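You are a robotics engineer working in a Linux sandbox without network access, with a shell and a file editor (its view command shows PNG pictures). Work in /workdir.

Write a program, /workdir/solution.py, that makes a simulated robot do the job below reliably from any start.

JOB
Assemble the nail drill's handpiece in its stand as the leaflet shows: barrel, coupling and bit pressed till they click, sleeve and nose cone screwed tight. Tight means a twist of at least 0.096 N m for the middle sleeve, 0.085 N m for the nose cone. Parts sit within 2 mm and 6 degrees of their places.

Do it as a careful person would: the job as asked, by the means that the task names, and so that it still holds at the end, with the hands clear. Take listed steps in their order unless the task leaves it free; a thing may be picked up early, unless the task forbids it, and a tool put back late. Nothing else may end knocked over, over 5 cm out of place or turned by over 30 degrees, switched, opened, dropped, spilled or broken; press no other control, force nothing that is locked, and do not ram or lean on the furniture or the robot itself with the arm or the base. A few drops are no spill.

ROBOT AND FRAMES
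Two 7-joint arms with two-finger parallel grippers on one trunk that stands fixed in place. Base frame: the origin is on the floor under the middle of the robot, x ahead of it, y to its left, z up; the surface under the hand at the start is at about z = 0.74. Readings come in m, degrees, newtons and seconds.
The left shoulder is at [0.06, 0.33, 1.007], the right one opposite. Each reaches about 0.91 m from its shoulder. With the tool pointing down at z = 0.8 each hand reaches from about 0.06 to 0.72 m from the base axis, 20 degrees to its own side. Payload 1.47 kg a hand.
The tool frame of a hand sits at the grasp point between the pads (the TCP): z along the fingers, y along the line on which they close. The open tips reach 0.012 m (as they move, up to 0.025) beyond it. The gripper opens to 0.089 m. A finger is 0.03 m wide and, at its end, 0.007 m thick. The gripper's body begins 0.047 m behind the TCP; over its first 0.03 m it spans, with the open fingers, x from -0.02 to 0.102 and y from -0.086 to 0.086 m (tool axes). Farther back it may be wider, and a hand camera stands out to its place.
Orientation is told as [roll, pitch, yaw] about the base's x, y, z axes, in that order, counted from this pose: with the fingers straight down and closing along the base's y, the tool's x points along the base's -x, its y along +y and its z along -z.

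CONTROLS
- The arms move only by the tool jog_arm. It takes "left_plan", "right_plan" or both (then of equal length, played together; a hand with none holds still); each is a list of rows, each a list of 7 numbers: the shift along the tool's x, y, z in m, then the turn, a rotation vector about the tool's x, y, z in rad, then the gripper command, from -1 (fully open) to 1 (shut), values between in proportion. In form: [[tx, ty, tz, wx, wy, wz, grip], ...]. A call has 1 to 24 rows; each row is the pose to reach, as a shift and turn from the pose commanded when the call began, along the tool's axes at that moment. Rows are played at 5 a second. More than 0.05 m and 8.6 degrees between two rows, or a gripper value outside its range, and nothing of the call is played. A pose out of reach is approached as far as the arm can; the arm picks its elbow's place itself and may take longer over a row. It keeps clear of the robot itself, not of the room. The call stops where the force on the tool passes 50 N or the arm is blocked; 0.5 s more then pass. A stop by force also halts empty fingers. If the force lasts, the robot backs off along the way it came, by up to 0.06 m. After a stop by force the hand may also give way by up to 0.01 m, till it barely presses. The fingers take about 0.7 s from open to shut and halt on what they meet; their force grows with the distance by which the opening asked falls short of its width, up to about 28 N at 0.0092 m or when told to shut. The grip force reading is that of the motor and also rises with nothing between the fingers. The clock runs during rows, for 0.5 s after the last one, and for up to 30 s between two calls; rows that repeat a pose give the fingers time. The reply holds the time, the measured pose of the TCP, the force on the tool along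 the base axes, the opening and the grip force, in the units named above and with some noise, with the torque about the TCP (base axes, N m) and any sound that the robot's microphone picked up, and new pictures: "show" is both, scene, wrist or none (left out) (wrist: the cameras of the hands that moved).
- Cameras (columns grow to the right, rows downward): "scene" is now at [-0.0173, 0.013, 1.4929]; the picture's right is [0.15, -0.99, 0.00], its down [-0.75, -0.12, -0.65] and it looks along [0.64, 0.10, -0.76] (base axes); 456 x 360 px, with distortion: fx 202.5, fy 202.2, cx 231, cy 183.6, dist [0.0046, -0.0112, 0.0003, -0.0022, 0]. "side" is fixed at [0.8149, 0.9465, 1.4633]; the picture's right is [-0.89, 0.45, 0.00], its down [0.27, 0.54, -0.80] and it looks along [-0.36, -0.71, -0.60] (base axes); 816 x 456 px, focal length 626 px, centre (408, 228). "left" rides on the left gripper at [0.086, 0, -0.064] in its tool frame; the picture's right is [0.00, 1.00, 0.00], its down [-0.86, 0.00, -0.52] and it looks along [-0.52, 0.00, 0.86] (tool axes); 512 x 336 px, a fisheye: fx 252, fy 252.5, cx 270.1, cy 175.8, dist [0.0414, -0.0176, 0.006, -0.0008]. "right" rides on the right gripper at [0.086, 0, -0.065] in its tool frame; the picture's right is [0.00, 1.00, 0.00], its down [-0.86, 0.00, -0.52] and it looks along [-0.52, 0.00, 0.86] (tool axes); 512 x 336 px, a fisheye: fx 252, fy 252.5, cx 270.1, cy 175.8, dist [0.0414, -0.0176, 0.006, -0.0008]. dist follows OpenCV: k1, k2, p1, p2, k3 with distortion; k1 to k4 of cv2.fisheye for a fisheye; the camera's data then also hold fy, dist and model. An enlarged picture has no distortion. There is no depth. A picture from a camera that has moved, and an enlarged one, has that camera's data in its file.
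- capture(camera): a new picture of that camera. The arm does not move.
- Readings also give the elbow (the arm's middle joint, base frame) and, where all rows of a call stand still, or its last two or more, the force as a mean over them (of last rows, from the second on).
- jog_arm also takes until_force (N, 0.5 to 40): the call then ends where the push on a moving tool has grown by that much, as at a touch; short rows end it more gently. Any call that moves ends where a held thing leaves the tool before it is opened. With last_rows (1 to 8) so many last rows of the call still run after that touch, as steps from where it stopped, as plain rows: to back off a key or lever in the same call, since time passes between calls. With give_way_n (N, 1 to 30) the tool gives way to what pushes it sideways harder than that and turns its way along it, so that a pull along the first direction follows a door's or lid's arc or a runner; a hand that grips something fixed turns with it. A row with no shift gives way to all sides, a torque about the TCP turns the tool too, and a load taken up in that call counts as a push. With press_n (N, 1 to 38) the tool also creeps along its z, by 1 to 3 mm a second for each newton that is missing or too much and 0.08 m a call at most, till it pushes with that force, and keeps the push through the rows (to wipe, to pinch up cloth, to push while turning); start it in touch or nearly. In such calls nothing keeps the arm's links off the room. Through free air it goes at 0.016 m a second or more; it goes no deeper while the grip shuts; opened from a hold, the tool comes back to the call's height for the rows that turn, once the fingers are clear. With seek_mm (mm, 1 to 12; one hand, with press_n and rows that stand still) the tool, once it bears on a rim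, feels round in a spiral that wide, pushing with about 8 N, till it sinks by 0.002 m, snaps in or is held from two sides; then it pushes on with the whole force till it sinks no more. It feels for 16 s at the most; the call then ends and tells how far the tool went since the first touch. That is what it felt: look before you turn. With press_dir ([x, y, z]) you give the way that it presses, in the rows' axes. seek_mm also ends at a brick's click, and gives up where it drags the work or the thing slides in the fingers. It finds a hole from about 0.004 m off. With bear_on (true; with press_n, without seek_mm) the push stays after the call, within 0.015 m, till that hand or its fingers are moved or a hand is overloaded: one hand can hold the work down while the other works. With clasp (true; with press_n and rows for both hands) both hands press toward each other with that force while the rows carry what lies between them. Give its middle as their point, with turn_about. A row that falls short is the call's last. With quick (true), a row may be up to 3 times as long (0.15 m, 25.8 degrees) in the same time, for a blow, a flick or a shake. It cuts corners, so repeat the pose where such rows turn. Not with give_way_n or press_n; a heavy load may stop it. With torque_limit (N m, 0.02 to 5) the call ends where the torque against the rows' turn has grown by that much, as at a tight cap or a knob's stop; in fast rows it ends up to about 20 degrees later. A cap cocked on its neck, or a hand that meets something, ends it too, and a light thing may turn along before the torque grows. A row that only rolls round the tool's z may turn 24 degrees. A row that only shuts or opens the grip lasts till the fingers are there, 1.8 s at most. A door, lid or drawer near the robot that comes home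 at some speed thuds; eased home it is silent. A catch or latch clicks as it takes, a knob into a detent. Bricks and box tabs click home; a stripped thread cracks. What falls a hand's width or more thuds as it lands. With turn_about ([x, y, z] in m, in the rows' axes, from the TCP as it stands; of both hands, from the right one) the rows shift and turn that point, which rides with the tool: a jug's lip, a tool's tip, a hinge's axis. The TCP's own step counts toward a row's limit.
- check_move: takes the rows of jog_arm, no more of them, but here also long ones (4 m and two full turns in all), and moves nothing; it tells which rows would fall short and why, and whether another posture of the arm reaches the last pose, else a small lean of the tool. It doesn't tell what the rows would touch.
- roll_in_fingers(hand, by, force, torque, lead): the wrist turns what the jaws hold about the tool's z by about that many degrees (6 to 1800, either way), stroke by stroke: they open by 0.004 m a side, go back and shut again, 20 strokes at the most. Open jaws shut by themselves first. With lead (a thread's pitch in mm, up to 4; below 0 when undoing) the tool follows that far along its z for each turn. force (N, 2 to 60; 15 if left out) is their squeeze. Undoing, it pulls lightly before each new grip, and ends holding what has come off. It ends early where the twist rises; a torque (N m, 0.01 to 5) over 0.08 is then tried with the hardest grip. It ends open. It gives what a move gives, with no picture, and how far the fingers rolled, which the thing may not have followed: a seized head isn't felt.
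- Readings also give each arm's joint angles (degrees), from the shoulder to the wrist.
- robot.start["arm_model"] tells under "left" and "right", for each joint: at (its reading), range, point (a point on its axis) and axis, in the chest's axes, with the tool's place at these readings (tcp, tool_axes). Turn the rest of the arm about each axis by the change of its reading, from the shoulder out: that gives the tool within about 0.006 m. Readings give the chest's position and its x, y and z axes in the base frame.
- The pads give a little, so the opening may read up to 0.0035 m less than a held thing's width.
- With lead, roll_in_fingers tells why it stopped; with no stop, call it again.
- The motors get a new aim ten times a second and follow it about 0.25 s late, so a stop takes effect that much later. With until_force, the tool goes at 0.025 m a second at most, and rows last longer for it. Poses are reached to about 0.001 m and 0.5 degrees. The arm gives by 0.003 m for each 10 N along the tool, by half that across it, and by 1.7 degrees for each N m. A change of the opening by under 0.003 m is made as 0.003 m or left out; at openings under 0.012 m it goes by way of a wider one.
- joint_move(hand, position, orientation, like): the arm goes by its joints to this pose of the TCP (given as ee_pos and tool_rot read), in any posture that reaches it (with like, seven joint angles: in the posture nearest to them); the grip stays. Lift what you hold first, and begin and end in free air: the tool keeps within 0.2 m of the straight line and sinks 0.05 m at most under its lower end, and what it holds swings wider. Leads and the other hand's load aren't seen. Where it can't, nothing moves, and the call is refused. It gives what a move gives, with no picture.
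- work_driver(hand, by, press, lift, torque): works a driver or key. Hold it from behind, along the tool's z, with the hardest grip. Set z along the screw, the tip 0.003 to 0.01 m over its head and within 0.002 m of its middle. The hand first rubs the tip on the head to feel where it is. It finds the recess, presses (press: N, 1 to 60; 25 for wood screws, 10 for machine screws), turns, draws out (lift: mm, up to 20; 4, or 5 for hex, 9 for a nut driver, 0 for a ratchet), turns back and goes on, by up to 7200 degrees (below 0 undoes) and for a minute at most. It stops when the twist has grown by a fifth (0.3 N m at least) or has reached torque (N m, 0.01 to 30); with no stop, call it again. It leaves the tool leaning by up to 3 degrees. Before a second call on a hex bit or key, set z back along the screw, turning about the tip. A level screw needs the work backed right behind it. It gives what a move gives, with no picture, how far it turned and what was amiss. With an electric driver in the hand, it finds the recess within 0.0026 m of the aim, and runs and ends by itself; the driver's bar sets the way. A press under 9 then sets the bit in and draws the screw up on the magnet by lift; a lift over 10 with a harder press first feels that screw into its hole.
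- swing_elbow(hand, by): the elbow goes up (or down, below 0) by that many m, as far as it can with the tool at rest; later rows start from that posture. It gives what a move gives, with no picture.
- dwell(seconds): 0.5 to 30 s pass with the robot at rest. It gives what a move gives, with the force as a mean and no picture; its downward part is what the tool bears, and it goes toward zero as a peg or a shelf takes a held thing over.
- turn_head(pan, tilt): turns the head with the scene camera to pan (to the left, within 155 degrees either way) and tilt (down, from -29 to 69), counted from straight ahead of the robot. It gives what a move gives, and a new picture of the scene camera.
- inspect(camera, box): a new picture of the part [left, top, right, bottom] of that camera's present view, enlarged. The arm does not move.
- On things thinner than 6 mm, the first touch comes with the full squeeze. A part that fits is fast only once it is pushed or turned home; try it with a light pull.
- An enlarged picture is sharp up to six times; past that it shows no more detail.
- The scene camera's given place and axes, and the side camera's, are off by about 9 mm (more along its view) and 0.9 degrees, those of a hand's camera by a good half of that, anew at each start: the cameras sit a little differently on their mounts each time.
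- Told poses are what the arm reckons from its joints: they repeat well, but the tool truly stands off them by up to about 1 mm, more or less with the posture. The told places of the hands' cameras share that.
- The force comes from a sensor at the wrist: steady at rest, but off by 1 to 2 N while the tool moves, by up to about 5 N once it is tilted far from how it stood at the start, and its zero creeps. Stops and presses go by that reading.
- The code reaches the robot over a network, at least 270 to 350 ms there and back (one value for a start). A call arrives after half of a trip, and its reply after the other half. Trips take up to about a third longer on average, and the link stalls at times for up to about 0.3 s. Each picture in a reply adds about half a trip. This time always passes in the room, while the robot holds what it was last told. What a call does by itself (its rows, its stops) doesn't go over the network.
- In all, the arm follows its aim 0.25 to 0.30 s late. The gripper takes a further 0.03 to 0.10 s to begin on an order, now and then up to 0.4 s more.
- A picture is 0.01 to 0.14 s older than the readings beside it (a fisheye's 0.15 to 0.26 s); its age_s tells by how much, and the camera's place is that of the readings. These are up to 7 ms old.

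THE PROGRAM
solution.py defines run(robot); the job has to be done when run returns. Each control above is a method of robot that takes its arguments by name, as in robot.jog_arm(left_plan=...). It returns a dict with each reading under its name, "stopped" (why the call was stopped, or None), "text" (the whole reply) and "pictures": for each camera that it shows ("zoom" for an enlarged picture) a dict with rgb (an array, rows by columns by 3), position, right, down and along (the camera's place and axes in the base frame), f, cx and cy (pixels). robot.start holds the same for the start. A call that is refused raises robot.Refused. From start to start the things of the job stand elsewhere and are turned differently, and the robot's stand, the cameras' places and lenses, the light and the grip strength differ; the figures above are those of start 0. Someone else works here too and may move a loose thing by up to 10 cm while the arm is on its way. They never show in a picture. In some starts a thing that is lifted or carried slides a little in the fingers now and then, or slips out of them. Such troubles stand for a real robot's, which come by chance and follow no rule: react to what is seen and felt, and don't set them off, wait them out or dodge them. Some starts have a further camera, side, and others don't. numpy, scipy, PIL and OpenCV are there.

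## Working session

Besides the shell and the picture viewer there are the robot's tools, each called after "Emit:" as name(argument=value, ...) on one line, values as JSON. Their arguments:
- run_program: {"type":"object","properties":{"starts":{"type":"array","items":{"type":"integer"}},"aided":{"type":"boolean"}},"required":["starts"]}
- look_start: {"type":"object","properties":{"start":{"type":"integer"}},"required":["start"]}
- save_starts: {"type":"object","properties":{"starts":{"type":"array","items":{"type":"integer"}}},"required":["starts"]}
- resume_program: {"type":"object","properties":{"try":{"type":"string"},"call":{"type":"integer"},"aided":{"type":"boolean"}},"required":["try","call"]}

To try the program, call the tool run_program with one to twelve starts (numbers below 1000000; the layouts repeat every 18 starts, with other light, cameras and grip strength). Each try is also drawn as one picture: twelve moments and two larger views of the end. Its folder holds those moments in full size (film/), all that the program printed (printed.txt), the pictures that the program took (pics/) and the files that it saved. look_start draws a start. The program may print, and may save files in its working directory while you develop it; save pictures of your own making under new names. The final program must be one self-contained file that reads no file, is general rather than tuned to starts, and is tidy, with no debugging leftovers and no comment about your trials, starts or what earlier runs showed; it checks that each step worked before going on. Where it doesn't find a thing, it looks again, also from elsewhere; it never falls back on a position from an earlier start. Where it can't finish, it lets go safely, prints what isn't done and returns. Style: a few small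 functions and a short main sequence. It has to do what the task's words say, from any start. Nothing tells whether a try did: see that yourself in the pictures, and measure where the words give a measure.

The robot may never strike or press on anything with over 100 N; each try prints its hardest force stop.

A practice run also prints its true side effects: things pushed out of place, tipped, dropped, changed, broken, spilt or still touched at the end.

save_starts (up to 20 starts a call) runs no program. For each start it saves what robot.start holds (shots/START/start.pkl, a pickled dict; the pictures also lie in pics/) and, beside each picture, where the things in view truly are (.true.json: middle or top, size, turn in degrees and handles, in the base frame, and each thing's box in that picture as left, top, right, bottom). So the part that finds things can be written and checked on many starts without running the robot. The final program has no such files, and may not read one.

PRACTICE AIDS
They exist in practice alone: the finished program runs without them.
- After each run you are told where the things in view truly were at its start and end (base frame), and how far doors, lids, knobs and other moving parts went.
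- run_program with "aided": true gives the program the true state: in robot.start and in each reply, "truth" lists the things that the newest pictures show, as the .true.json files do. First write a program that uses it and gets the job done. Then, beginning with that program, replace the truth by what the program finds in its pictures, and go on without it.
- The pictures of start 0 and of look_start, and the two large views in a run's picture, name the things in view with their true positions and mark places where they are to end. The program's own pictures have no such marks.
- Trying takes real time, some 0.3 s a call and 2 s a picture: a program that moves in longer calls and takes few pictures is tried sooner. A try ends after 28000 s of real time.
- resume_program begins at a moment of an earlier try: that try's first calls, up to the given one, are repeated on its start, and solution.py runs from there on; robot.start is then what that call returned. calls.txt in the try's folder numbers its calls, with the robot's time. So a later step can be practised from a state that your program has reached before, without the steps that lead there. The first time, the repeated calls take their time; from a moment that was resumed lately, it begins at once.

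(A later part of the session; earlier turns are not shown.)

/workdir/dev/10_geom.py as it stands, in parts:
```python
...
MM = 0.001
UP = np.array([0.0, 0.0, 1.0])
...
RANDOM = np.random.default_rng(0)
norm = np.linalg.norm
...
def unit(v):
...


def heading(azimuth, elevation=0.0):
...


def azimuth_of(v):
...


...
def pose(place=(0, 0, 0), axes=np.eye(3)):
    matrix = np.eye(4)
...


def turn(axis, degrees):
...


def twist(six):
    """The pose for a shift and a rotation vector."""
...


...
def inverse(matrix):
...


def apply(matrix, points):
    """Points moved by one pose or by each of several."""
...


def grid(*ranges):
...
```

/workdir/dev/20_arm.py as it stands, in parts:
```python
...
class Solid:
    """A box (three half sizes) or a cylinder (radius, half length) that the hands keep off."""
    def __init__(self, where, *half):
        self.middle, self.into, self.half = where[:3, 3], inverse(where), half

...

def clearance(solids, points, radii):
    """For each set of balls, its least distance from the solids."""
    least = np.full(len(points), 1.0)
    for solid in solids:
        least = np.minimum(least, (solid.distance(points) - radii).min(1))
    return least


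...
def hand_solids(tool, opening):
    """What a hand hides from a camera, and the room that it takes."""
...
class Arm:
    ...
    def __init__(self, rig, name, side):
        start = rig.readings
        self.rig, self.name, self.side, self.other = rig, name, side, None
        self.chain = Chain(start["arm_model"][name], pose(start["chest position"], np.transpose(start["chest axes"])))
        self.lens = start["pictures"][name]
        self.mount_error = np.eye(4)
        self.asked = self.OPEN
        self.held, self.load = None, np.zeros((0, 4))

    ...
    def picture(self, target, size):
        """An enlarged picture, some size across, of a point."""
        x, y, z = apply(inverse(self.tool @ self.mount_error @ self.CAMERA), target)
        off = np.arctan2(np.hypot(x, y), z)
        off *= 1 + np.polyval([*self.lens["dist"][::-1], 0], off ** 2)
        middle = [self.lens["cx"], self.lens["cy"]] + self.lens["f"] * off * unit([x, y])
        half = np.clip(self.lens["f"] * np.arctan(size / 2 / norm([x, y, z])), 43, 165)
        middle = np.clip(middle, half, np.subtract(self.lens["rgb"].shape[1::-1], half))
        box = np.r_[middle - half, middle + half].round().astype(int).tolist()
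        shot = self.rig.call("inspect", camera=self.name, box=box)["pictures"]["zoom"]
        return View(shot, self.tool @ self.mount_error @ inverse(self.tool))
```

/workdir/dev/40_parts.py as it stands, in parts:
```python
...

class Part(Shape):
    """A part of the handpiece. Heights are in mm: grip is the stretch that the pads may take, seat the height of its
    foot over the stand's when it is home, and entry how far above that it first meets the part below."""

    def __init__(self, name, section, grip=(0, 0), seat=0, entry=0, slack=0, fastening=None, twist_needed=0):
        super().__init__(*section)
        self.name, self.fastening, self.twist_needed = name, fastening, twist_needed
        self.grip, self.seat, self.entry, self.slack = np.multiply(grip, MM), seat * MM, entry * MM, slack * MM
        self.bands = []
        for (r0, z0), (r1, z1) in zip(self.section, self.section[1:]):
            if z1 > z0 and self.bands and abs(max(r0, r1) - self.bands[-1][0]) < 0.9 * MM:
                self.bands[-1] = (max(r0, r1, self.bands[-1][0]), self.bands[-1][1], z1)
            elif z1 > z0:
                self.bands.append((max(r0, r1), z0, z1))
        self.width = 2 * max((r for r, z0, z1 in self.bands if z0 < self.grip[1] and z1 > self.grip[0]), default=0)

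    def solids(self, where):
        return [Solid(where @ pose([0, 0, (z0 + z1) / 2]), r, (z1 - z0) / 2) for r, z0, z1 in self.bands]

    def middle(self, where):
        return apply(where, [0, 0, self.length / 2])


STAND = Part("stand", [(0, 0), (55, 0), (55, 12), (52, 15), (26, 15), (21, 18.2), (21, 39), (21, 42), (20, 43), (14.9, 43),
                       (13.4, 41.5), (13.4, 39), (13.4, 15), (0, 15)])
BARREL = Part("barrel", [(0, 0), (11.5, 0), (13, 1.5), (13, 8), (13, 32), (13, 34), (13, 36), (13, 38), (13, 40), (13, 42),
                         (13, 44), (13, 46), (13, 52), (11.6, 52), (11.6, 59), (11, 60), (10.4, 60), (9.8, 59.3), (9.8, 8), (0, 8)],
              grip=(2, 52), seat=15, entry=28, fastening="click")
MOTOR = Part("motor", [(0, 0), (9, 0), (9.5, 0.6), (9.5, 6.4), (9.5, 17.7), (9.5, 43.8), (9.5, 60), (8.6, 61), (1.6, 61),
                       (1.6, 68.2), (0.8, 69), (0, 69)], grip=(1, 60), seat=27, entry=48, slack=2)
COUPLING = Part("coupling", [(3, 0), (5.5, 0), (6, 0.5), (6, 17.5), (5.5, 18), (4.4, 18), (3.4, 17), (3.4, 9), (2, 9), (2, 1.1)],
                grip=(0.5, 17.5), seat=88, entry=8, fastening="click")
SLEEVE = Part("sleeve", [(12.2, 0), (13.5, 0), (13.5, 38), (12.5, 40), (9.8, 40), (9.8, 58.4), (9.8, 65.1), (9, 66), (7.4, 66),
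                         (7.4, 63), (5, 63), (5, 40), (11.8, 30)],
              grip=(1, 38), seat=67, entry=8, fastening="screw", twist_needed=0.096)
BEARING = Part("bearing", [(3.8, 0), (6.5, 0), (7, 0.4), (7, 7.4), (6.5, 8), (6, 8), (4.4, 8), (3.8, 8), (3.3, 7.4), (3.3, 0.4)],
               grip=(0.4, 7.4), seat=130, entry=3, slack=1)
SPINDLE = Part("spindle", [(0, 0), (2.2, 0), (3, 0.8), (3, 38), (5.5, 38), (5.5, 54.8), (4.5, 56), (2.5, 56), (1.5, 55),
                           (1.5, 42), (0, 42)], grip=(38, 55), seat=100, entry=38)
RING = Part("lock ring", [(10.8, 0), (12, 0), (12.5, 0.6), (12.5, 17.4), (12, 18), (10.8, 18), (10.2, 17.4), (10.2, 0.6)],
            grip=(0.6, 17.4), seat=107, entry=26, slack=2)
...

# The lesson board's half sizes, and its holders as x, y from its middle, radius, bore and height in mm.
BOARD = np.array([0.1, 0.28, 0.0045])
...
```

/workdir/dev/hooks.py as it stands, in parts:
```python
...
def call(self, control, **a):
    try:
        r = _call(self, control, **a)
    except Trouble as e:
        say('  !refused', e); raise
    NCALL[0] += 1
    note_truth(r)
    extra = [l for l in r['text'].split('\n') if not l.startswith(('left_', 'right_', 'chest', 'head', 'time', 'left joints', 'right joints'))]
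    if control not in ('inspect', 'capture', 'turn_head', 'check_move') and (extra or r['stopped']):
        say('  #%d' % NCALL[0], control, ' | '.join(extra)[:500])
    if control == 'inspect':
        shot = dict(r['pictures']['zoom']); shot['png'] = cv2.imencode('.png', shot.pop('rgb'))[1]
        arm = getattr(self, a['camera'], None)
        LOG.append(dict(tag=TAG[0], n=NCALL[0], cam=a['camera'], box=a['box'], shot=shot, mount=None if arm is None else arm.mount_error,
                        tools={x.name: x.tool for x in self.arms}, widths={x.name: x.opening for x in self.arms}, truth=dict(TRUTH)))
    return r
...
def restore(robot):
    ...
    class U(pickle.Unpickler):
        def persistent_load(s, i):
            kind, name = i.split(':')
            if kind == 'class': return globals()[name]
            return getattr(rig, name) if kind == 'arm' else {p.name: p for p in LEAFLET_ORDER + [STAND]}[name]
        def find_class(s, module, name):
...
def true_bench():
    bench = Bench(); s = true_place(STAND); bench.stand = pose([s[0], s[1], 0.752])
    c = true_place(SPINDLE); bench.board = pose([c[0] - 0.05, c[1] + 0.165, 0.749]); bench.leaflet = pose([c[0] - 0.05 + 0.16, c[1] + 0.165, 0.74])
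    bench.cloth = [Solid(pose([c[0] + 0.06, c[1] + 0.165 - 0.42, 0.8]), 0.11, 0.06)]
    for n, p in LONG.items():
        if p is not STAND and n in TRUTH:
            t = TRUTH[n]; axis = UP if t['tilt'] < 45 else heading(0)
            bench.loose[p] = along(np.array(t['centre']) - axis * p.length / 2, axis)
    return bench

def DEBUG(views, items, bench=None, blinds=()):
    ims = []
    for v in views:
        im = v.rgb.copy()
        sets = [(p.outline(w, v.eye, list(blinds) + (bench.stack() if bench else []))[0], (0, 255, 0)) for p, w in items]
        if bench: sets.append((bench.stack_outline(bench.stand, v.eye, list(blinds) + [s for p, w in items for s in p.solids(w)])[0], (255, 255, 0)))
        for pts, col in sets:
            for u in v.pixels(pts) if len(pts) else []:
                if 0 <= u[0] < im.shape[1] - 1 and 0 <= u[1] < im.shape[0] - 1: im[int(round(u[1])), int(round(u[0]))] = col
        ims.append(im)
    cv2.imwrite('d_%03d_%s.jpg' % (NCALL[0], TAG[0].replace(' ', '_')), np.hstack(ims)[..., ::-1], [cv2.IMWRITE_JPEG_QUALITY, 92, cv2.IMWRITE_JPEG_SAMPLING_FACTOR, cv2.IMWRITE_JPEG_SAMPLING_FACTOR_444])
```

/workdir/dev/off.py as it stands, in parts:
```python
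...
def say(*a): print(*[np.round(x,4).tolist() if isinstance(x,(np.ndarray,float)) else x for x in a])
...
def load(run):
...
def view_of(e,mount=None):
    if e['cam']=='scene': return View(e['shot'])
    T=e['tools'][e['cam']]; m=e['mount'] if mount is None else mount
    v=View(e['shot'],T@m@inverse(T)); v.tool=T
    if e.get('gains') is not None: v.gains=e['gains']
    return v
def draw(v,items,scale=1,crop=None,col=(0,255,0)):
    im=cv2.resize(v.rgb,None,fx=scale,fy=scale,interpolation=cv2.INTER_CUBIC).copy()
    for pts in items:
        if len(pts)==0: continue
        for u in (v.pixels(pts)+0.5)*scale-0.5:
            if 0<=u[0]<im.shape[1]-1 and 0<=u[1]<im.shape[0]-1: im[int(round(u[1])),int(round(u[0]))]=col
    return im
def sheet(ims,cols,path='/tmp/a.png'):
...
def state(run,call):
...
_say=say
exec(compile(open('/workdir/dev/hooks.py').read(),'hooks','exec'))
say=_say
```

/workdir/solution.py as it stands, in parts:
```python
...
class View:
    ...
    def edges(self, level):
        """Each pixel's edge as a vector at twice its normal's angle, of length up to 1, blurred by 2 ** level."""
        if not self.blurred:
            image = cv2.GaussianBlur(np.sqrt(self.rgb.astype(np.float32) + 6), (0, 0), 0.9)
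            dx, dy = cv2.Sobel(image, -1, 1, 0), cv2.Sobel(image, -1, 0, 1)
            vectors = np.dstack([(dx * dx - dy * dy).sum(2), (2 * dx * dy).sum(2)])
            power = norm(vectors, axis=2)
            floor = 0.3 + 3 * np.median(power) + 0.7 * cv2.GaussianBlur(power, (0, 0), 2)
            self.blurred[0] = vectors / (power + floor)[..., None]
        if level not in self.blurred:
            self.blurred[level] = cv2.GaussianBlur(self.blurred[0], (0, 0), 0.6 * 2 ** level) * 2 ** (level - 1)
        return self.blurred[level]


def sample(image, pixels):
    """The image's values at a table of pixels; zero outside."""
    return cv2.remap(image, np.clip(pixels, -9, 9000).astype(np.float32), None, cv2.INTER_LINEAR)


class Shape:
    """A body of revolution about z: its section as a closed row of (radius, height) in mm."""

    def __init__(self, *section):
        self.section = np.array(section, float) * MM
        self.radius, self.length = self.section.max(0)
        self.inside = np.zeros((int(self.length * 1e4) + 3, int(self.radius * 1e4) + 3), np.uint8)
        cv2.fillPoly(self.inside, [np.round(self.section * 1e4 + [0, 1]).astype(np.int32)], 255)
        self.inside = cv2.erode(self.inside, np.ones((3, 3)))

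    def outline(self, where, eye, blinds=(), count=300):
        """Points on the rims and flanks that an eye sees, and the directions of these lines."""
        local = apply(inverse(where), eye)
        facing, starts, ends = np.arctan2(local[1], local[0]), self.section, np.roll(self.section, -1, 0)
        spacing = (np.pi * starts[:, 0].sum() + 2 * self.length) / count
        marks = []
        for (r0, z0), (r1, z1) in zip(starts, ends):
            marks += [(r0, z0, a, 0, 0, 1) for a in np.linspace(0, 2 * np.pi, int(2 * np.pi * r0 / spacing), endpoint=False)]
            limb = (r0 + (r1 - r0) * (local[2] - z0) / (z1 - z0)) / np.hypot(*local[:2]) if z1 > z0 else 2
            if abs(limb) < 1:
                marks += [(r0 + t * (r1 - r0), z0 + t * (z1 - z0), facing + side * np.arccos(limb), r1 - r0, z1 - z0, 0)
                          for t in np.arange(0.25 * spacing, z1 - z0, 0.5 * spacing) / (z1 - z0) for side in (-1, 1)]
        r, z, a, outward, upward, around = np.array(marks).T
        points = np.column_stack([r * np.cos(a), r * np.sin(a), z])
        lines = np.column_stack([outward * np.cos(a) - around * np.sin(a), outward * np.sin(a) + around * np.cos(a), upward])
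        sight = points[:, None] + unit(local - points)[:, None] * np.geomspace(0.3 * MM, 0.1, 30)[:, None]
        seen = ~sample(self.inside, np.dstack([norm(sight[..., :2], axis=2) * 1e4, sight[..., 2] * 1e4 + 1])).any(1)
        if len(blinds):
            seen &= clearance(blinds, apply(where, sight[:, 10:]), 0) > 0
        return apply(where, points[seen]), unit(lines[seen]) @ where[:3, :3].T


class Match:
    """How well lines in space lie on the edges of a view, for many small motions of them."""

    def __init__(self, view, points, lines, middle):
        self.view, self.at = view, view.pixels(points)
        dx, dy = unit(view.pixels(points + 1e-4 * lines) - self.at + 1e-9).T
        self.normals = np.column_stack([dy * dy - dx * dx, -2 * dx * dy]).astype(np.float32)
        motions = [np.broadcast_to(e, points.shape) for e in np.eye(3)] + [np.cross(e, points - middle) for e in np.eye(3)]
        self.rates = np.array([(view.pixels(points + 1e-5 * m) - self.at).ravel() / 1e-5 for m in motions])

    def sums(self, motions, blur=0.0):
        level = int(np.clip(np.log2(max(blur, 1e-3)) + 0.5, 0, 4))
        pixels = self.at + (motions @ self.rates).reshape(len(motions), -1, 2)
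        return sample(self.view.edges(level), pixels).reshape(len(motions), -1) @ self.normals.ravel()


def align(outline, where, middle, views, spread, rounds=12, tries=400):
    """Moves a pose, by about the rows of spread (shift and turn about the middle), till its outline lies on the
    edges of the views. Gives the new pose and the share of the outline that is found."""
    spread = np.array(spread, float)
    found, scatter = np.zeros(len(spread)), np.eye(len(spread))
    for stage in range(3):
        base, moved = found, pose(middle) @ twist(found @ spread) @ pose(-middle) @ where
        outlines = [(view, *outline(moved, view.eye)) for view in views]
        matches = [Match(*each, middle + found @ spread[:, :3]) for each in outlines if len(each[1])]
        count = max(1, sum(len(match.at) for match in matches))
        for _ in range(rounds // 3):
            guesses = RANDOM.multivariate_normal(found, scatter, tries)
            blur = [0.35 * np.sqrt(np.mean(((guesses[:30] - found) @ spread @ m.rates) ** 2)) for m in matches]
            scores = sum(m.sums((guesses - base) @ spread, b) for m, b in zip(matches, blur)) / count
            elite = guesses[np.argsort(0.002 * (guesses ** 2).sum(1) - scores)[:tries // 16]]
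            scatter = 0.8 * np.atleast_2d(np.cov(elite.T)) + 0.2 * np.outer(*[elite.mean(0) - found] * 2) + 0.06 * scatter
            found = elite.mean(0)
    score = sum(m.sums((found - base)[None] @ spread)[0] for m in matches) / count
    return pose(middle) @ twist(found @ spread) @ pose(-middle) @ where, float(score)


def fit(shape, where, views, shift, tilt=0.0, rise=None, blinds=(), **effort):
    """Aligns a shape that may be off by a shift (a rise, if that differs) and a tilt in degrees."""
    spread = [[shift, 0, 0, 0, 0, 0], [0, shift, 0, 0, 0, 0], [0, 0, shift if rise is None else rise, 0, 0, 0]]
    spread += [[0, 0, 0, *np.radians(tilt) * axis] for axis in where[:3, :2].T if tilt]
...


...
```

```bash
cd /workdir; cat > dev/30_vision.py <<'E'


# ---------------------------------------------------------------- pictures

class View:
    """An undistorted picture, the pose of the camera that took it, and the colour in which that sees white."""

    def __init__(self, shot, correction=np.eye(4), white=1.0):
        axes = Rotation.from_matrix(np.column_stack([shot["right"], shot["down"], shot["along"]])).as_matrix()
        self.camera = correction @ pose(shot["position"], axes)
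        self.rgb, self.white = np.asarray(shot["rgb"], np.float32), white
        self.focal, self.centre = shot["f"], np.array([shot["cx"], shot["cy"]]) - 0.5
        self.blurred = {}

    @property
    def eye(self):
        return self.camera[:3, 3]

    def pixels(self, points):
        local = apply(inverse(self.camera), points)
        return self.centre + self.focal * local[..., :2] / np.maximum(local[..., 2:], 1e-6)

    def ground(self, height):
        """For each pixel, where its ray meets a level plane."""
        rows, columns = np.indices(self.rgb.shape[:2])
        rays = np.dstack([columns - self.centre[0], rows - self.centre[1], np.full(rows.shape, self.focal)])
        rays = rays @ self.camera[:3, :3].T
        return self.eye + rays * (height - self.eye[2]) / np.minimum(rays[..., 2:], -1e-3)

    def colours(self, points):
        return sample(self.rgb, self.pixels(points)[None])[0]

    def cover(self, solids, margin):
        """The pixels that solids take up, with a margin round them."""
        mask = np.zeros(self.rgb.shape[:2], np.uint8)
        for solid in solids:
            corners = solid.corners(margin)
            corners = corners[(corners - self.eye) @ self.camera[:3, 2] > 0.02]
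            if len(corners):
                cv2.fillConvexPoly(mask, cv2.convexHull(self.pixels(corners).round().astype(np.int32)), 1)
        return mask > 0

    def edges(self, level):
        """Each pixel's edge as a vector at twice its normal's angle, of length up to 1, blurred by 2 ** level."""
        if not self.blurred:
            image = cv2.GaussianBlur(np.sqrt(self.rgb + 6), (0, 0), 0.9)
            dx, dy = cv2.Sobel(image, -1, 1, 0), cv2.Sobel(image, -1, 0, 1)
            vectors = np.dstack([(dx * dx - dy * dy).sum(2), (2 * dx * dy).sum(2)])
            power = norm(vectors, axis=2)
            floor = 0.3 + 3 * np.median(power) + 0.7 * cv2.GaussianBlur(power, (0, 0), 2)
            self.blurred[0] = vectors / (power + floor)[..., None]
        if level not in self.blurred:
            self.blurred[level] = cv2.GaussianBlur(self.blurred[0], (0, 0), 0.6 * 2 ** level) * 2 ** (level - 1)
        return self.blurred[level]


def sample(image, pixels):
    """The image's values at a table of pixels; zero outside."""
    return cv2.remap(image, np.clip(pixels, -9, 9000).astype(np.float32), None, cv2.INTER_LINEAR)


def rings(section, count):
    """Points all round the z axis for each (radius, height)."""
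    turns = np.linspace(0, 2 * np.pi, count, endpoint=False)
    return np.array([(r * np.cos(a), r * np.sin(a), z) for r, z in section for a in turns])


class Shape:
    """A body of revolution about z: its section as a closed row of (radius, height) in mm."""

    def __init__(self, *section):
        self.section = np.array(section, float) * MM
        self.radius, self.length = self.section.max(0)
        self.inside = np.zeros((int(self.length * 1e4) + 3, int(self.radius * 1e4) + 3), np.uint8)
        cv2.fillPoly(self.inside, [np.round(self.section * 1e4 + [0, 1]).astype(np.int32)], 255)
        self.inside = cv2.erode(self.inside, np.ones((3, 3)))

    def middle(self, where):
        return apply(where, [0, 0, self.length / 2])

    def visible(self, points, where, eye, blinds):
        """Which of its own points neither the body nor the blinds hide from an eye."""
        sight = points[:, None] + unit(apply(inverse(where), eye) - points)[:, None] * np.geomspace(0.3 * MM, 0.1, 30)[:, None]
        hidden = sample(self.inside, np.dstack([norm(sight[..., :2], axis=2) * 1e4, sight[..., 2] * 1e4 + 1])).any(1)
        return ~hidden & (clearance(blinds, apply(where, sight[:, 10:]), 0) > 0)

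    def outline(self, where, eye, blinds=(), count=300):
        """Points on the rims and flanks that an eye sees, and the directions of these lines."""
        local = apply(inverse(where), eye)
        facing, starts, ends = np.arctan2(local[1], local[0]), self.section, np.roll(self.section, -1, 0)
        spacing = (np.pi * starts[:, 0].sum() + 2 * self.length) / count
        marks = []
        for (r0, z0), (r1, z1) in zip(starts, ends):
            marks += [(r0, z0, a, 0, 0, 1) for a in np.linspace(0, 2 * np.pi, int(2 * np.pi * r0 / spacing), endpoint=False)]
            limb = (r0 + (r1 - r0) * (local[2] - z0) / (z1 - z0)) / np.hypot(*local[:2]) if z1 > z0 else 2
            if abs(limb) < 1:
                marks += [(r0 + t * (r1 - r0), z0 + t * (z1 - z0), facing + side * np.arccos(limb), r1 - r0, z1 - z0, 0)
                          for t in np.arange(0.25 * spacing, z1 - z0, 0.5 * spacing) / (z1 - z0) for side in (-1, 1)]
        r, z, a, outward, upward, around = np.array(marks).T
        points = np.column_stack([r * np.cos(a), r * np.sin(a), z])
        lines = np.column_stack([outward * np.cos(a) - around * np.sin(a), outward * np.sin(a) + around * np.cos(a), upward])
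        seen = self.visible(points, where, eye, blinds)
        return apply(where, points[seen]), unit(lines[seen]) @ where[:3, :3].T


class Match:
    """How well lines in space lie on the edges of a view, for many small motions of them."""

    def __init__(self, view, points, lines, middle):
        within = (abs(view.pixels(points) - view.centre) < view.centre).all(1)
        points, lines = points[within], lines[within]
        self.view, self.at, self.count = view, view.pixels(points), len(points)
        dx, dy = unit(view.pixels(points + 1e-4 * lines) - self.at + 1e-9).T
        self.normals = np.column_stack([dy * dy - dx * dx, -2 * dx * dy]).astype(np.float32)
        motions = [np.broadcast_to(e, points.shape) for e in np.eye(3)] + [np.cross(e, points - middle) for e in np.eye(3)]
        self.rates = np.array([(view.pixels(points + 1e-5 * m) - self.at).ravel() / 1e-5 for m in motions])

    def sums(self, motions, vagueness=np.zeros((1, 6))):
        """The summed fit for each motion, on edges blurred to suit motions as large as the vague ones."""
        if not self.count:
            return np.zeros(len(motions))
        level = int(np.clip(np.log2(1e-3 + 0.35 * np.sqrt(np.mean((vagueness @ self.rates) ** 2))) + 0.5, 0, 4))
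        pixels = self.at + (motions @ self.rates).reshape(len(motions), -1, 2)
        return sample(self.view.edges(level), pixels).reshape(len(motions), -1) @ self.normals.ravel()


def align(outline, where, middle, views, spread, rounds=12, tries=400):
    """Moves a pose, by about the rows of spread (shift and turn about the middle), till its outline lies on the
    edges of the views. Gives the new pose and the share of the outline that is found."""
    spread = np.array(spread, float)
    found, scatter = np.zeros(len(spread)), np.eye(len(spread))
    for _ in range(3):
        base, moved = found, pose(middle) @ twist(found @ spread) @ pose(-middle) @ where
        matches = [Match(view, *outline(moved, view.eye), middle + found @ spread[:, :3]) for view in views]
        count = max(30, sum(match.count for match in matches))
        for _ in range(rounds // 3):
            guesses = RANDOM.multivariate_normal(found, scatter, tries)
            scores = sum(match.sums((guesses - base) @ spread, (guesses[:30] - found) @ spread) for match in matches) / count
            elite = guesses[np.argsort(0.002 * (guesses ** 2).sum(1) - scores)[:tries // 16]]
            scatter = 0.8 * np.cov(elite.T) + 0.2 * np.outer(*[elite.mean(0) - found] * 2) + 0.06 * scatter
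            found = elite.mean(0)
    score = sum(match.sums((found - base)[None] @ spread)[0] for match in matches) / count
    return pose(middle) @ twist(found @ spread) @ pose(-middle) @ where, float(score)


def fit(shape, where, views, shift, tilt=0.0, rise=None, blinds=(), **effort):
    """Aligns a shape that may be off by a shift (a rise, if that differs) and a tilt in degrees."""
    spread = [[shift, 0, 0, 0, 0, 0], [0, shift, 0, 0, 0, 0], [0, 0, shift if rise is None else rise, 0, 0, 0]]
    spread += [[0, 0, 0, *np.radians(tilt) * axis] for axis in where[:3, :2].T if tilt]
    return align(lambda at, eye: shape.outline(at, eye, blinds), where, shape.middle(where), views, spread, **effort)


def fit_plate(corners, where, views, shift, yaw):
    """Aligns a four-cornered plate that may be off by a level shift and by a turn in degrees about the upright."""
    sides = np.roll(corners, -1, 0) - corners
    points = np.concatenate([np.linspace(corner, corner + side, 100) for corner, side in zip(corners, sides)])
    lines = np.repeat(unit(sides), 100, 0)
    spread = np.diag([shift, shift, 0, 0, 0, np.radians(yaw)])[[0, 1, 5]]
    return align(lambda at, _: (apply(at, points), lines @ at[:3, :3].T), where, where[:3, 3], views, spread, rounds=18)
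E
python3 - <<'E'
s=open('/workdir/dev/20_arm.py').read()
s=s.replace("self.middle, self.into, self.half = where[:3, 3], inverse(where), half","self.where, self.into, self.half = where, inverse(where), half")
s=s.replace('''

def clearance(''','''
    def corners(self, margin):
        half = np.add(self.half, margin)
        return apply(self.where, grid(*np.outer(half, [-1, 1])) if len(half) == 3 else rings([half, half * [1, -1]], 16))


def clearance(''')
s=s.replace("self.mount_error = np.eye(4)","self.mount_error, self.white = np.eye(4), np.ones(3)")
s=s.replace("return View(shot, self.tool @ self.mount_error @ inverse(self.tool))","return View(shot, self.tool @ self.mount_error @ inverse(self.tool), self.white)")
open('/workdir/dev/20_arm.py','w').write(s)

s=open('/workdir/dev/40_parts.py').read()
a=s.index('class Part'); b=s.index('# The lesson board')
s=s[:a]+'''class Part(Shape):
    """A part of the handpiece, in mm: grip is the stretch that the pads may take, mark a colour and the stretch of
    the section that shows it, and seat the height of its foot over the stand's when it is home."""

    def __init__(self, name, section, grip=(0, 0), mark=None, seat=0, slack=0, click=0, tight=0):
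        super().__init__(*section)
        self.name, self.mark, self.tight = name, mark, tight
        self.grip, self.seat, self.slack, self.click = np.multiply(grip, MM), seat * MM, slack * MM, click * MM
        self.bands = []
        for (r0, z0), (r1, z1) in zip(self.section, self.section[1:]):
            if z1 > z0 and self.bands and abs(max(r0, r1) - self.bands[-1][0]) < 0.9 * MM:
                self.bands[-1] = (max(r0, r1, self.bands[-1][0]), self.bands[-1][1], z1)
            elif z1 > z0:
                self.bands.append((max(r0, r1), z0, z1))
        self.width = 2 * max((r for r, z0, z1 in self.bands if z0 < self.grip[1] and z1 > self.grip[0]), default=0)

    def solids(self, where):
        return [Solid(where @ pose([0, 0, (z0 + z1) / 2]), r, (z1 - z0) / 2) for r, z0, z1 in self.bands]

    def likeness(self, where, views, blinds):
        """From 0.4 to 1: whether the views show the part's colour where it belongs."""
        colour, *ends = self.mark
        points, hits = rings(MM * np.linspace(*ends, 5), 24), []
        for view in views:
            seen = self.visible(points, where, view.eye, blinds)
            rgb = view.colours(apply(where, points))[seen] + 5
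            hits += list(COLOURS[colour](*(rgb / view.white).T / np.median(view.rgb[::8, ::8, 1])))
        return 0.4 + 0.6 * min(1.0, (sum(hits) + 2) / (0.5 * len(hits) + 3))


COLOURS = {"red": lambda r, g, b: (r > 1.3 * g) & (b > 0.8 * g), "yellow": lambda r, g, b: (g > 1.5 * b) & (r > 0.9 * g),
           "blue": lambda r, g, b: b > 1.6 * r, "black": lambda r, g, b: r + g + b < 1.3,
           "bare": lambda r, g, b: (r < 1.3 * g) & (b < 1.5 * r) & (r + g + b > 1.0)}

STAND = Part("stand", [(0, 0), (55, 0), (55, 12), (52, 15), (26, 15), (21, 18.2), (21, 39), (21, 42), (20, 43), (14.9, 43),
                       (13.4, 41.5), (13.4, 39), (13.4, 15), (0, 15)])
BARREL = Part("barrel", [(0, 0), (11.5, 0), (13, 1.5), (13, 8), (13, 32), (13, 34), (13, 36), (13, 38), (13, 40), (13, 42),
                         (13, 44), (13, 46), (13, 52), (11.6, 52), (11.6, 59), (11, 60), (10.4, 60), (9.8, 59.3), (9.8, 12), (0, 12)],
              grip=(2, 52), mark=("red", (13, 10), (13, 50)), seat=15, click=9)
MOTOR = Part("motor", [(0, 0), (9, 0), (9.5, 0.6), (9.5, 6.4), (9.5, 17.7), (9.5, 43.8), (9.5, 60), (8.6, 61), (1.6, 61),
                       (1.6, 68.2), (0.8, 69), (0, 69)], grip=(1, 60), mark=("blue", (9.5, 19), (9.5, 42)), seat=27, slack=2)
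COUPLING = Part("coupling", [(3, 0), (5.5, 0), (6, 0.5), (6, 17.5), (5.5, 18), (4.4, 18), (3.4, 17), (3.4, 9), (2, 9), (2, 1.1)],
                grip=(0.5, 17.5), mark=("yellow", (6, 2), (6, 16)), seat=88, slack=3, click=3)
SLEEVE = Part("middle sleeve", [(12.2, 0), (13.5, 0), (13.5, 38), (12.5, 40), (9.8, 40), (9.8, 58.4), (9.8, 65.1), (9, 66),
                                (7.4, 66), (7.4, 63), (5, 63), (5, 40), (11.8, 30)],
              grip=(1, 38), mark=("red", (13.5, 2), (13.5, 36)), seat=67, slack=4, tight=0.096)
BEARING = Part("bearing", [(3.8, 0), (6.5, 0), (7, 0.4), (7, 7.4), (6.5, 8), (6, 8), (4.4, 8), (3.8, 8), (3.3, 7.4), (3.3, 0.4)],
               grip=(0.4, 7.4), mark=("red", (4.8, 8), (5.6, 8)), seat=130, slack=1)
SPINDLE = Part("spindle", [(0, 0), (2.2, 0), (3, 0.8), (3, 38), (5.5, 38), (5.5, 54.8), (4.5, 56), (2.5, 56), (1.5, 55),
                           (1.5, 42), (0, 42)], grip=(38, 55), mark=("yellow", (5.5, 40), (5.5, 54)), seat=100)
RING = Part("lock ring", [(10.8, 0), (12, 0), (12.5, 0.6), (12.5, 17.4), (12, 18), (10.8, 18), (10.2, 17.4), (10.2, 0.6)],
            grip=(0.6, 17.4), mark=("black", (12.5, 2), (12.5, 16)), seat=107, slack=2)
CONE = Part("nose cone", [(10.8, 0), (11.9, 0), (12.5, 0.6), (12.5, 14), (7.7, 28.5), (7.2, 29), (5.9, 29), (5.9, 20),
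                          (10.1, 8.5), (10.1, 0.6)],
            grip=(0.6, 14), mark=("bare", (12.2, 15), (8, 27.5)), seat=125, slack=4, tight=0.085)
BIT = Part("bit", [(0, 0), (0.7, 0), (1.2, 0.6), (1.2, 21), (1.65, 21), (1.65, 23.7), (2.2, 24.2), (3.2, 25.2), (3.2, 38.4),
                   (2.4, 40), (0, 40)], grip=(25, 38.5), mark=("yellow", (3.2, 26), (3.2, 38)), seat=142, click=3)
LEAFLET_ORDER = [BARREL, MOTOR, COUPLING, SLEEVE, BEARING, SPINDLE, RING, CONE, BIT]

'''+'''# The lesson board's half sizes, and its holders as x, y from its middle, radius and height in mm.
BOARD = np.array([0.1, 0.28, 0.0045])
HOLDERS = {MOTOR: (50, 235, 14.2, 12), COUPLING: (50, 165, 1.4, 7), SLEEVE: (50, 100, 18.2, 7), BARREL: (-35, 165, 17.5, 8),
           BEARING: (50, -100, 4.7, 7), SPINDLE: (50, -165, 7.7, 22), RING: (50, -235, 8.5, 5.5), CONE: (-35, -130, 8.5, 5.5),
           BIT: (-35, -200, 5.7, 13)}
STAND_FOOT = 3 * MM
SQUARE = np.array([(-1, -1, 0), (1, -1, 0), (1, 1, 0), (-1, 1, 0)])
# The leaflet's half sizes, and how it leans back from the middle of its lower edge.
LEAFLET = np.array([0.15, 0.21, 0])
LEAFLET_LEAN = turn([0, 1, 0], -62) @ pose([LEAFLET[0], 0, 0])


class Bench:
    """What has been seen on the table. The board's pose is that of its top, the leaflet's that of its lower edge."""

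    def __init__(self):
        self.table, self.stand, self.board, self.leaflet = 0.74, None, None, None
        self.clutter, self.loose, self.fitted = [], {}, {STAND: 0.0}

    def surfaces(self):
        return [Solid(pose([0.8, 0, self.table - 0.1]), 0.6, 1.0, 0.1), Solid(self.board @ pose([0, 0, -BOARD[2]]), *BOARD)]

    def holders(self):
        return [Solid(self.board @ pose([x, y, height / 2]), radius, height / 2)
                for x, y, radius, height in MM * np.array(list(HOLDERS.values()))]

    def stack(self, stand=None, without=None):
        stand = self.stand if stand is None else stand
        return [solid for part, height in self.fitted.items() if part is not without
                for solid in part.solids(stand @ pose([0, 0, height]))]

    def things(self, without=None):
        loose = [solid for part, where in self.loose.items() if part is not without for solid in part.solids(where)]
        leaflet = Solid(self.leaflet @ LEAFLET_LEAN @ pose([0, 0, -0.03]), *LEAFLET[:2], 0.03)
        return [leaflet] + self.clutter + self.stack(without=without) + loose

    def solids(self, without=None):
        return self.surfaces() + self.holders() + self.things(without)

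    def over_board(self, points, margin=0.0):
        return (abs(apply(inverse(self.board), points)[..., :2]) < BOARD[:2] + margin).all(-1)

    def floor(self, place):
        """The point of the table or the board that is under a place."""
        return np.r_[place[:2], self.board[2, 3] if self.over_board(place) else self.table]

    def stack_outline(self, stand, eye, blinds):
        """The outline of the topmost parts that are fitted."""
        pieces = [part.outline(stand @ pose([0, 0, height]), eye, blinds + self.stack(stand, part))
                  for part, height in list(self.fitted.items())[-3:]]
        return np.vstack([points for points, _ in pieces]), np.vstack([lines for _, lines in pieces])

    def top(self):
        return max(height + part.length for part, height in self.fitted.items())
'''
open('/workdir/dev/40_parts.py','w').write(s)
E
cat > dev/45_scene.py <<'E'


# ---------------------------------------------------------------- finding things in pictures

def placements(xs, ys, z, yaws=(0,)):
    poses = np.repeat([turn(UP, yaw) for yaw in yaws], len(xs) * len(ys), 0)
    poses[:, :3, 3] = np.tile(grid(xs, ys, [z]), (len(yaws), 1))
    return poses


def best_placement(view, mask, inside, outside, poses):
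    """Of many poses, the one that best puts some points on a mask and others off it, and how well it does."""
    mask = cv2.GaussianBlur(mask.astype(np.float32), (0, 0), 1.5)
    on, off = (sample(mask, view.pixels(apply(poses, points))).mean(1) for points in (inside, outside))
    return poses[(on - off).argmax()], (on - off).max()


def rim(half, margin):
    corners = SQUARE * (half + margin)
    return np.concatenate([np.linspace(a, b, 12, endpoint=False) for a, b in zip(corners, np.roll(corners, -1, 0))])


def read_scene(view, bench):
    """Places the board, the stand, the leaflet and any heap of cloth roughly, by their colours against the wood."""
    ground = view.ground(bench.table + 0.03)
    near = (abs(ground[..., 0] - 0.65) < 0.3) & (abs(ground[..., 1]) < 0.65)
    red, green, blue = np.moveaxis((view.rgb + 5) / np.median(view.rgb[near] + 5, 0), 2, 0)
    pink, cool = red > 1.2 * green, blue > 1.3 * red
    white, slate = cool & ~pink & (green > 0.88), cool & ~pink & (green > 0.35)
    xs, ys, yaws = np.arange(0.42, 0.8, 0.01), np.arange(-0.3, 0.35, 0.01), range(-20, 21, 4)
    board, board_score = best_placement(view, slate & ~white, rim(BOARD, -0.014), rim(BOARD, 0.014),
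                                        placements(xs, ys, bench.table + 2 * BOARD[2], yaws))
    bench.board = fit_plate(SQUARE * BOARD, board, [view], 0.004, 1.5)[0]
    leaflet, leaflet_score = best_placement(view, white, *(apply(LEAFLET_LEAN, rim(LEAFLET, gap)) for gap in (-0.02, 0.014)),
                                            placements(xs + 0.2, ys, bench.table, yaws))
    bench.leaflet = fit_plate(apply(LEAFLET_LEAN, SQUARE * LEAFLET), leaflet, [view], 0.006, 2)[0]
    bench.stand, stand_score = best_placement(view, white, rings([(0.035, 0.015), (0.047, 0.015)], 24), rings([(0.07, 0.005)], 24),
                                              placements(np.arange(0.35, 0.8, 0.004), np.arange(-0.4, 0.45, 0.004),
                                                         bench.board[2, 3] + STAND_FOOT))
    bench.stand = fit(STAND, bench.stand, [view], 0.003, rise=1e-4)[0]
    say('  scene', board_score, leaflet_score, stand_score)
    cloth = cv2.morphologyEx((pink & near).astype(np.uint8), cv2.MORPH_OPEN, np.ones((21, 21))) > 0
    if cloth.any():
        spread = view.ground(bench.table + 0.05)[cloth]
        middle, radius = np.r_[np.median(spread[:, :2], 0), bench.table], 1.6 * spread[:, 1].std()
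        bench.clutter = [Solid(pose(middle), share * radius, height) for share, height in ((1, 0.05), (0.8, 0.1), (0.55, 0.14))]
    return min(board_score, leaflet_score, stand_score) > 0.4


def strange_places(view, bench, tool_solids):
    """The middles of patches in a view from above that are neither wood, board nor a known thing, with their areas."""
    ground = view.ground(bench.board[2, 3])
    scale = view.focal / norm(ground[len(ground) // 2, len(ground) // 2] - view.eye)
    open_to_view = ~view.cover(bench.things(), 3 * MM) & ~view.cover(tool_solids, 6 * MM)
    logs, strange = np.log(cv2.GaussianBlur(view.rgb, (0, 0), 1) + 10), np.zeros(open_to_view.shape, bool)
    on_board = bench.over_board(ground)
    for region in (on_board & open_to_view, ~on_board & open_to_view):
        if region.sum() > 2000:
            change = logs - np.median(logs[region], 0)
            light = change.mean(2)
            tinted = norm(change - light[..., None], axis=2) > 0.16 + 0.25 * np.maximum(0, -light)
            odd = np.where(view.cover(bench.holders(), 2 * MM), (tinted & (light > -0.4)) | (light > 0.3),
                           tinted | (light < -0.55) | (light > 0.35))
            strange |= region & odd
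    pen = cv2.getStructuringElement(cv2.MORPH_ELLIPSE, (int(3.5 * MM * scale) | 1,) * 2)
    return strange, cv2.morphologyEx(strange.astype(np.uint8), cv2.MORPH_OPEN, pen)
E
python3 - <<'E'
s=open('/workdir/dev/off.py').read()
s=s.replace("    if e.get('gains') is not None: v.gains=e['gains']\n","    if e.get('white') is not None: v.white=e['white']\n").replace("im=cv2.resize(v.rgb,","im=cv2.resize(v.rgb.astype(np.uint8),")
s+='''
def bench_of(L):
    b=Bench(); ok=read_scene(view_of(L[0]),b); assert ok
    return b
'''
open('/workdir/dev/off.py','w').write(s)
s=open('/workdir/dev/hooks.py').read()
s=s.replace("im = v.rgb.copy()","im = v.rgb.astype(np.uint8)").replace("mount=None if arm is None else arm.mount_error,","mount=None if arm is None else arm.mount_error, white=None if arm is None else arm.white,").replace("bench.cloth","bench.clutter")
open('/workdir/dev/hooks.py','w').write(s)
E
cat > /tmp/t.py <<'E'
exec(open('/workdir/dev/off.py').read())
ims=[]
for n in (18,20,21,22,23,24):
    L=load(f'14.{n}'); t=time.time(); b=bench_of(L); T=L[-1]['truth']; t=time.time()-t
    _,rb,_=state(f'14.{n}','')
    lf=T['leaflet']; yaw=lf['yaw']+90; lc=np.array(lf['centre'])-0.095*heading(yaw)
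    e=lambda:((b.board[:2,3]-T['handpiece lesson board']['centre'][:2])*1e3,round(azimuth_of(b.board[:3,0]),1),(b.leaflet[:2,3]-lc[:2])*1e3,round(azimuth_of(b.leaflet[:3,0])-yaw,1))
    off=rb.stand[:3,3]-b.stand[:3,3]
    print(n,round(t,1),off*1e3,*e(),b.clutter[0].where[:2,3]-T['pink t-shirt']['centre'][:2],b.clutter[0].half[0])
    b.stand=rb.stand; b.board=pose(off)@b.board; b.leaflet=pose(off)@b.leaflet; b.table+=off[2]
    for s in b.clutter: s.__init__(pose(off)@s.where,*s.half)
    S=[x for x in L if x['tag']=='survey']; V=[view_of(x) for x in S]
    b.board,s1=fit_plate(SQUARE*BOARD,b.board,V,0.003,0.8); b.leaflet,s2=fit_plate(apply(LEAFLET_LEAN,SQUARE*LEAFLET),b.leaflet,V,0.004,1)
    print('     ',*e(),s1,s2)
    pickle.dump((b.table,b.stand,b.board,b.leaflet,[(s.where,s.half) for s in b.clutter]),open(f'/tmp/b{n}.pkl','wb'))
    if n in (18,20):
      for x,v in zip(S,V):
        a,m=strange_places(v,b,hand_solids(x['tools'][x['cam']],x['widths'][x['cam']]))
        im=v.rgb.astype(np.uint8); im[a]=im[a]//2+np.array([0,0,127],np.uint8); im[m>0]=(0,255,0); ims.append(cv2.resize(im,(300,300),interpolation=cv2.INTER_AREA))
sheet(ims,4)
E
rm -f /tmp/a.png; python3 /tmp/t.py
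```

```text
  scene 0.62947726 0.8450425 0.82997715Traceback (most recent call last):
  File "/tmp/t.py", line 5, in <module>
    _,rb,_=state(f'14.{n}','')
           ~~~~~^^^^^^^^^^^^^^
  File "<string>", line 71, in state
  File "hooks", line 74, in restore
  File "hooks", line 71, in persistent_load
KeyError: 'sleeve'
```

```bash
cd /workdir; sed -i "s/{p.name: p for p in LEAFLET_ORDER + \[STAND\]}\[name\]/{**{p.name: p for p in LEAFLET_ORDER + [STAND]}, 'sleeve': SLEEVE}[name]/" dev/hooks.py; rm -f /tmp/a.png; python3 /tmp/t.py
```

```text
  scene 0.62947726 0.8450425 0.82997715
18 0.4 [-13.5374   7.7969   0.6636] [13.5985 -7.537 ] 0.0 [18.5528 -7.2216] 0.4 [-0.0395 -0.0036] 0.08490191026601329
      [-2.1071 -0.2072] -0.1 [ 0.568  -0.4143] 0.1 0.3104483187198639 0.4412137241686805
  scene 0.66494685 0.8582613 0.8467574
20 0.4 [15.6336  6.2415  0.081 ] [-20.3141  -1.4654] -0.4 [-14.5137  -6.8658] -1.1 [-0.0752  0.0407] 0.04762382475013872
      [0.1406 2.5472] 0.0 [ 0.8258 -0.2377] -0.1 0.3879252076148987 0.37922297297297297
  scene 0.7544251 0.800419 0.8320359
21 0.4 [ 3.0751 -5.485   0.1744] [-2.5526  4.2562] 1.1 [2.4355 5.8122] 1.7 [-0.052   0.0531] 0.05445263920616851
      [-0.0804  0.3443] -0.0 [ 0.8258 -0.3082] 0.4 0.4244702458381653 0.37648529937301856
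  scene 0.65626484 0.7407069 0.84591603
22 0.4 [4.8197 7.3052 0.124 ] [-4.9517 -4.8093] -1.2 [ 0.4949 -9.1757] -1.8 [-0.0712  0.0022] 0.08484850965806129
      [0.2434 0.3033] 0.1 [ 1.0898 -1.3675] 0.5 0.3851046562194824 0.3484680164461674
  scene 0.64344865 0.843346 0.8232356
23 0.4 [4.2169 1.0808 0.2701] [-3.4078 -6.9364] -0.0 [-2.0652 -0.6537] -0.0 [-0.0682  0.0358] 0.08550303878746607
      [0.4923 2.7325] 0.2 [ 1.3723 -1.4975] 0.8 0.362551748752594 0.32654680685307774
  scene 0.76231325 0.7638344 0.80961853
24 0.4 [-17.2753 -22.1972  -0.0685] [15.0509 26.019 ] -0.8 [21.8253 20.3176] -0.3 [-0.069   0.0758] 0.041176962019381494
      [-0.7002  0.1523] 0.0 [ 0.3354 -1.1005] 0.4 0.4218584895133972 0.3642654620523703
```

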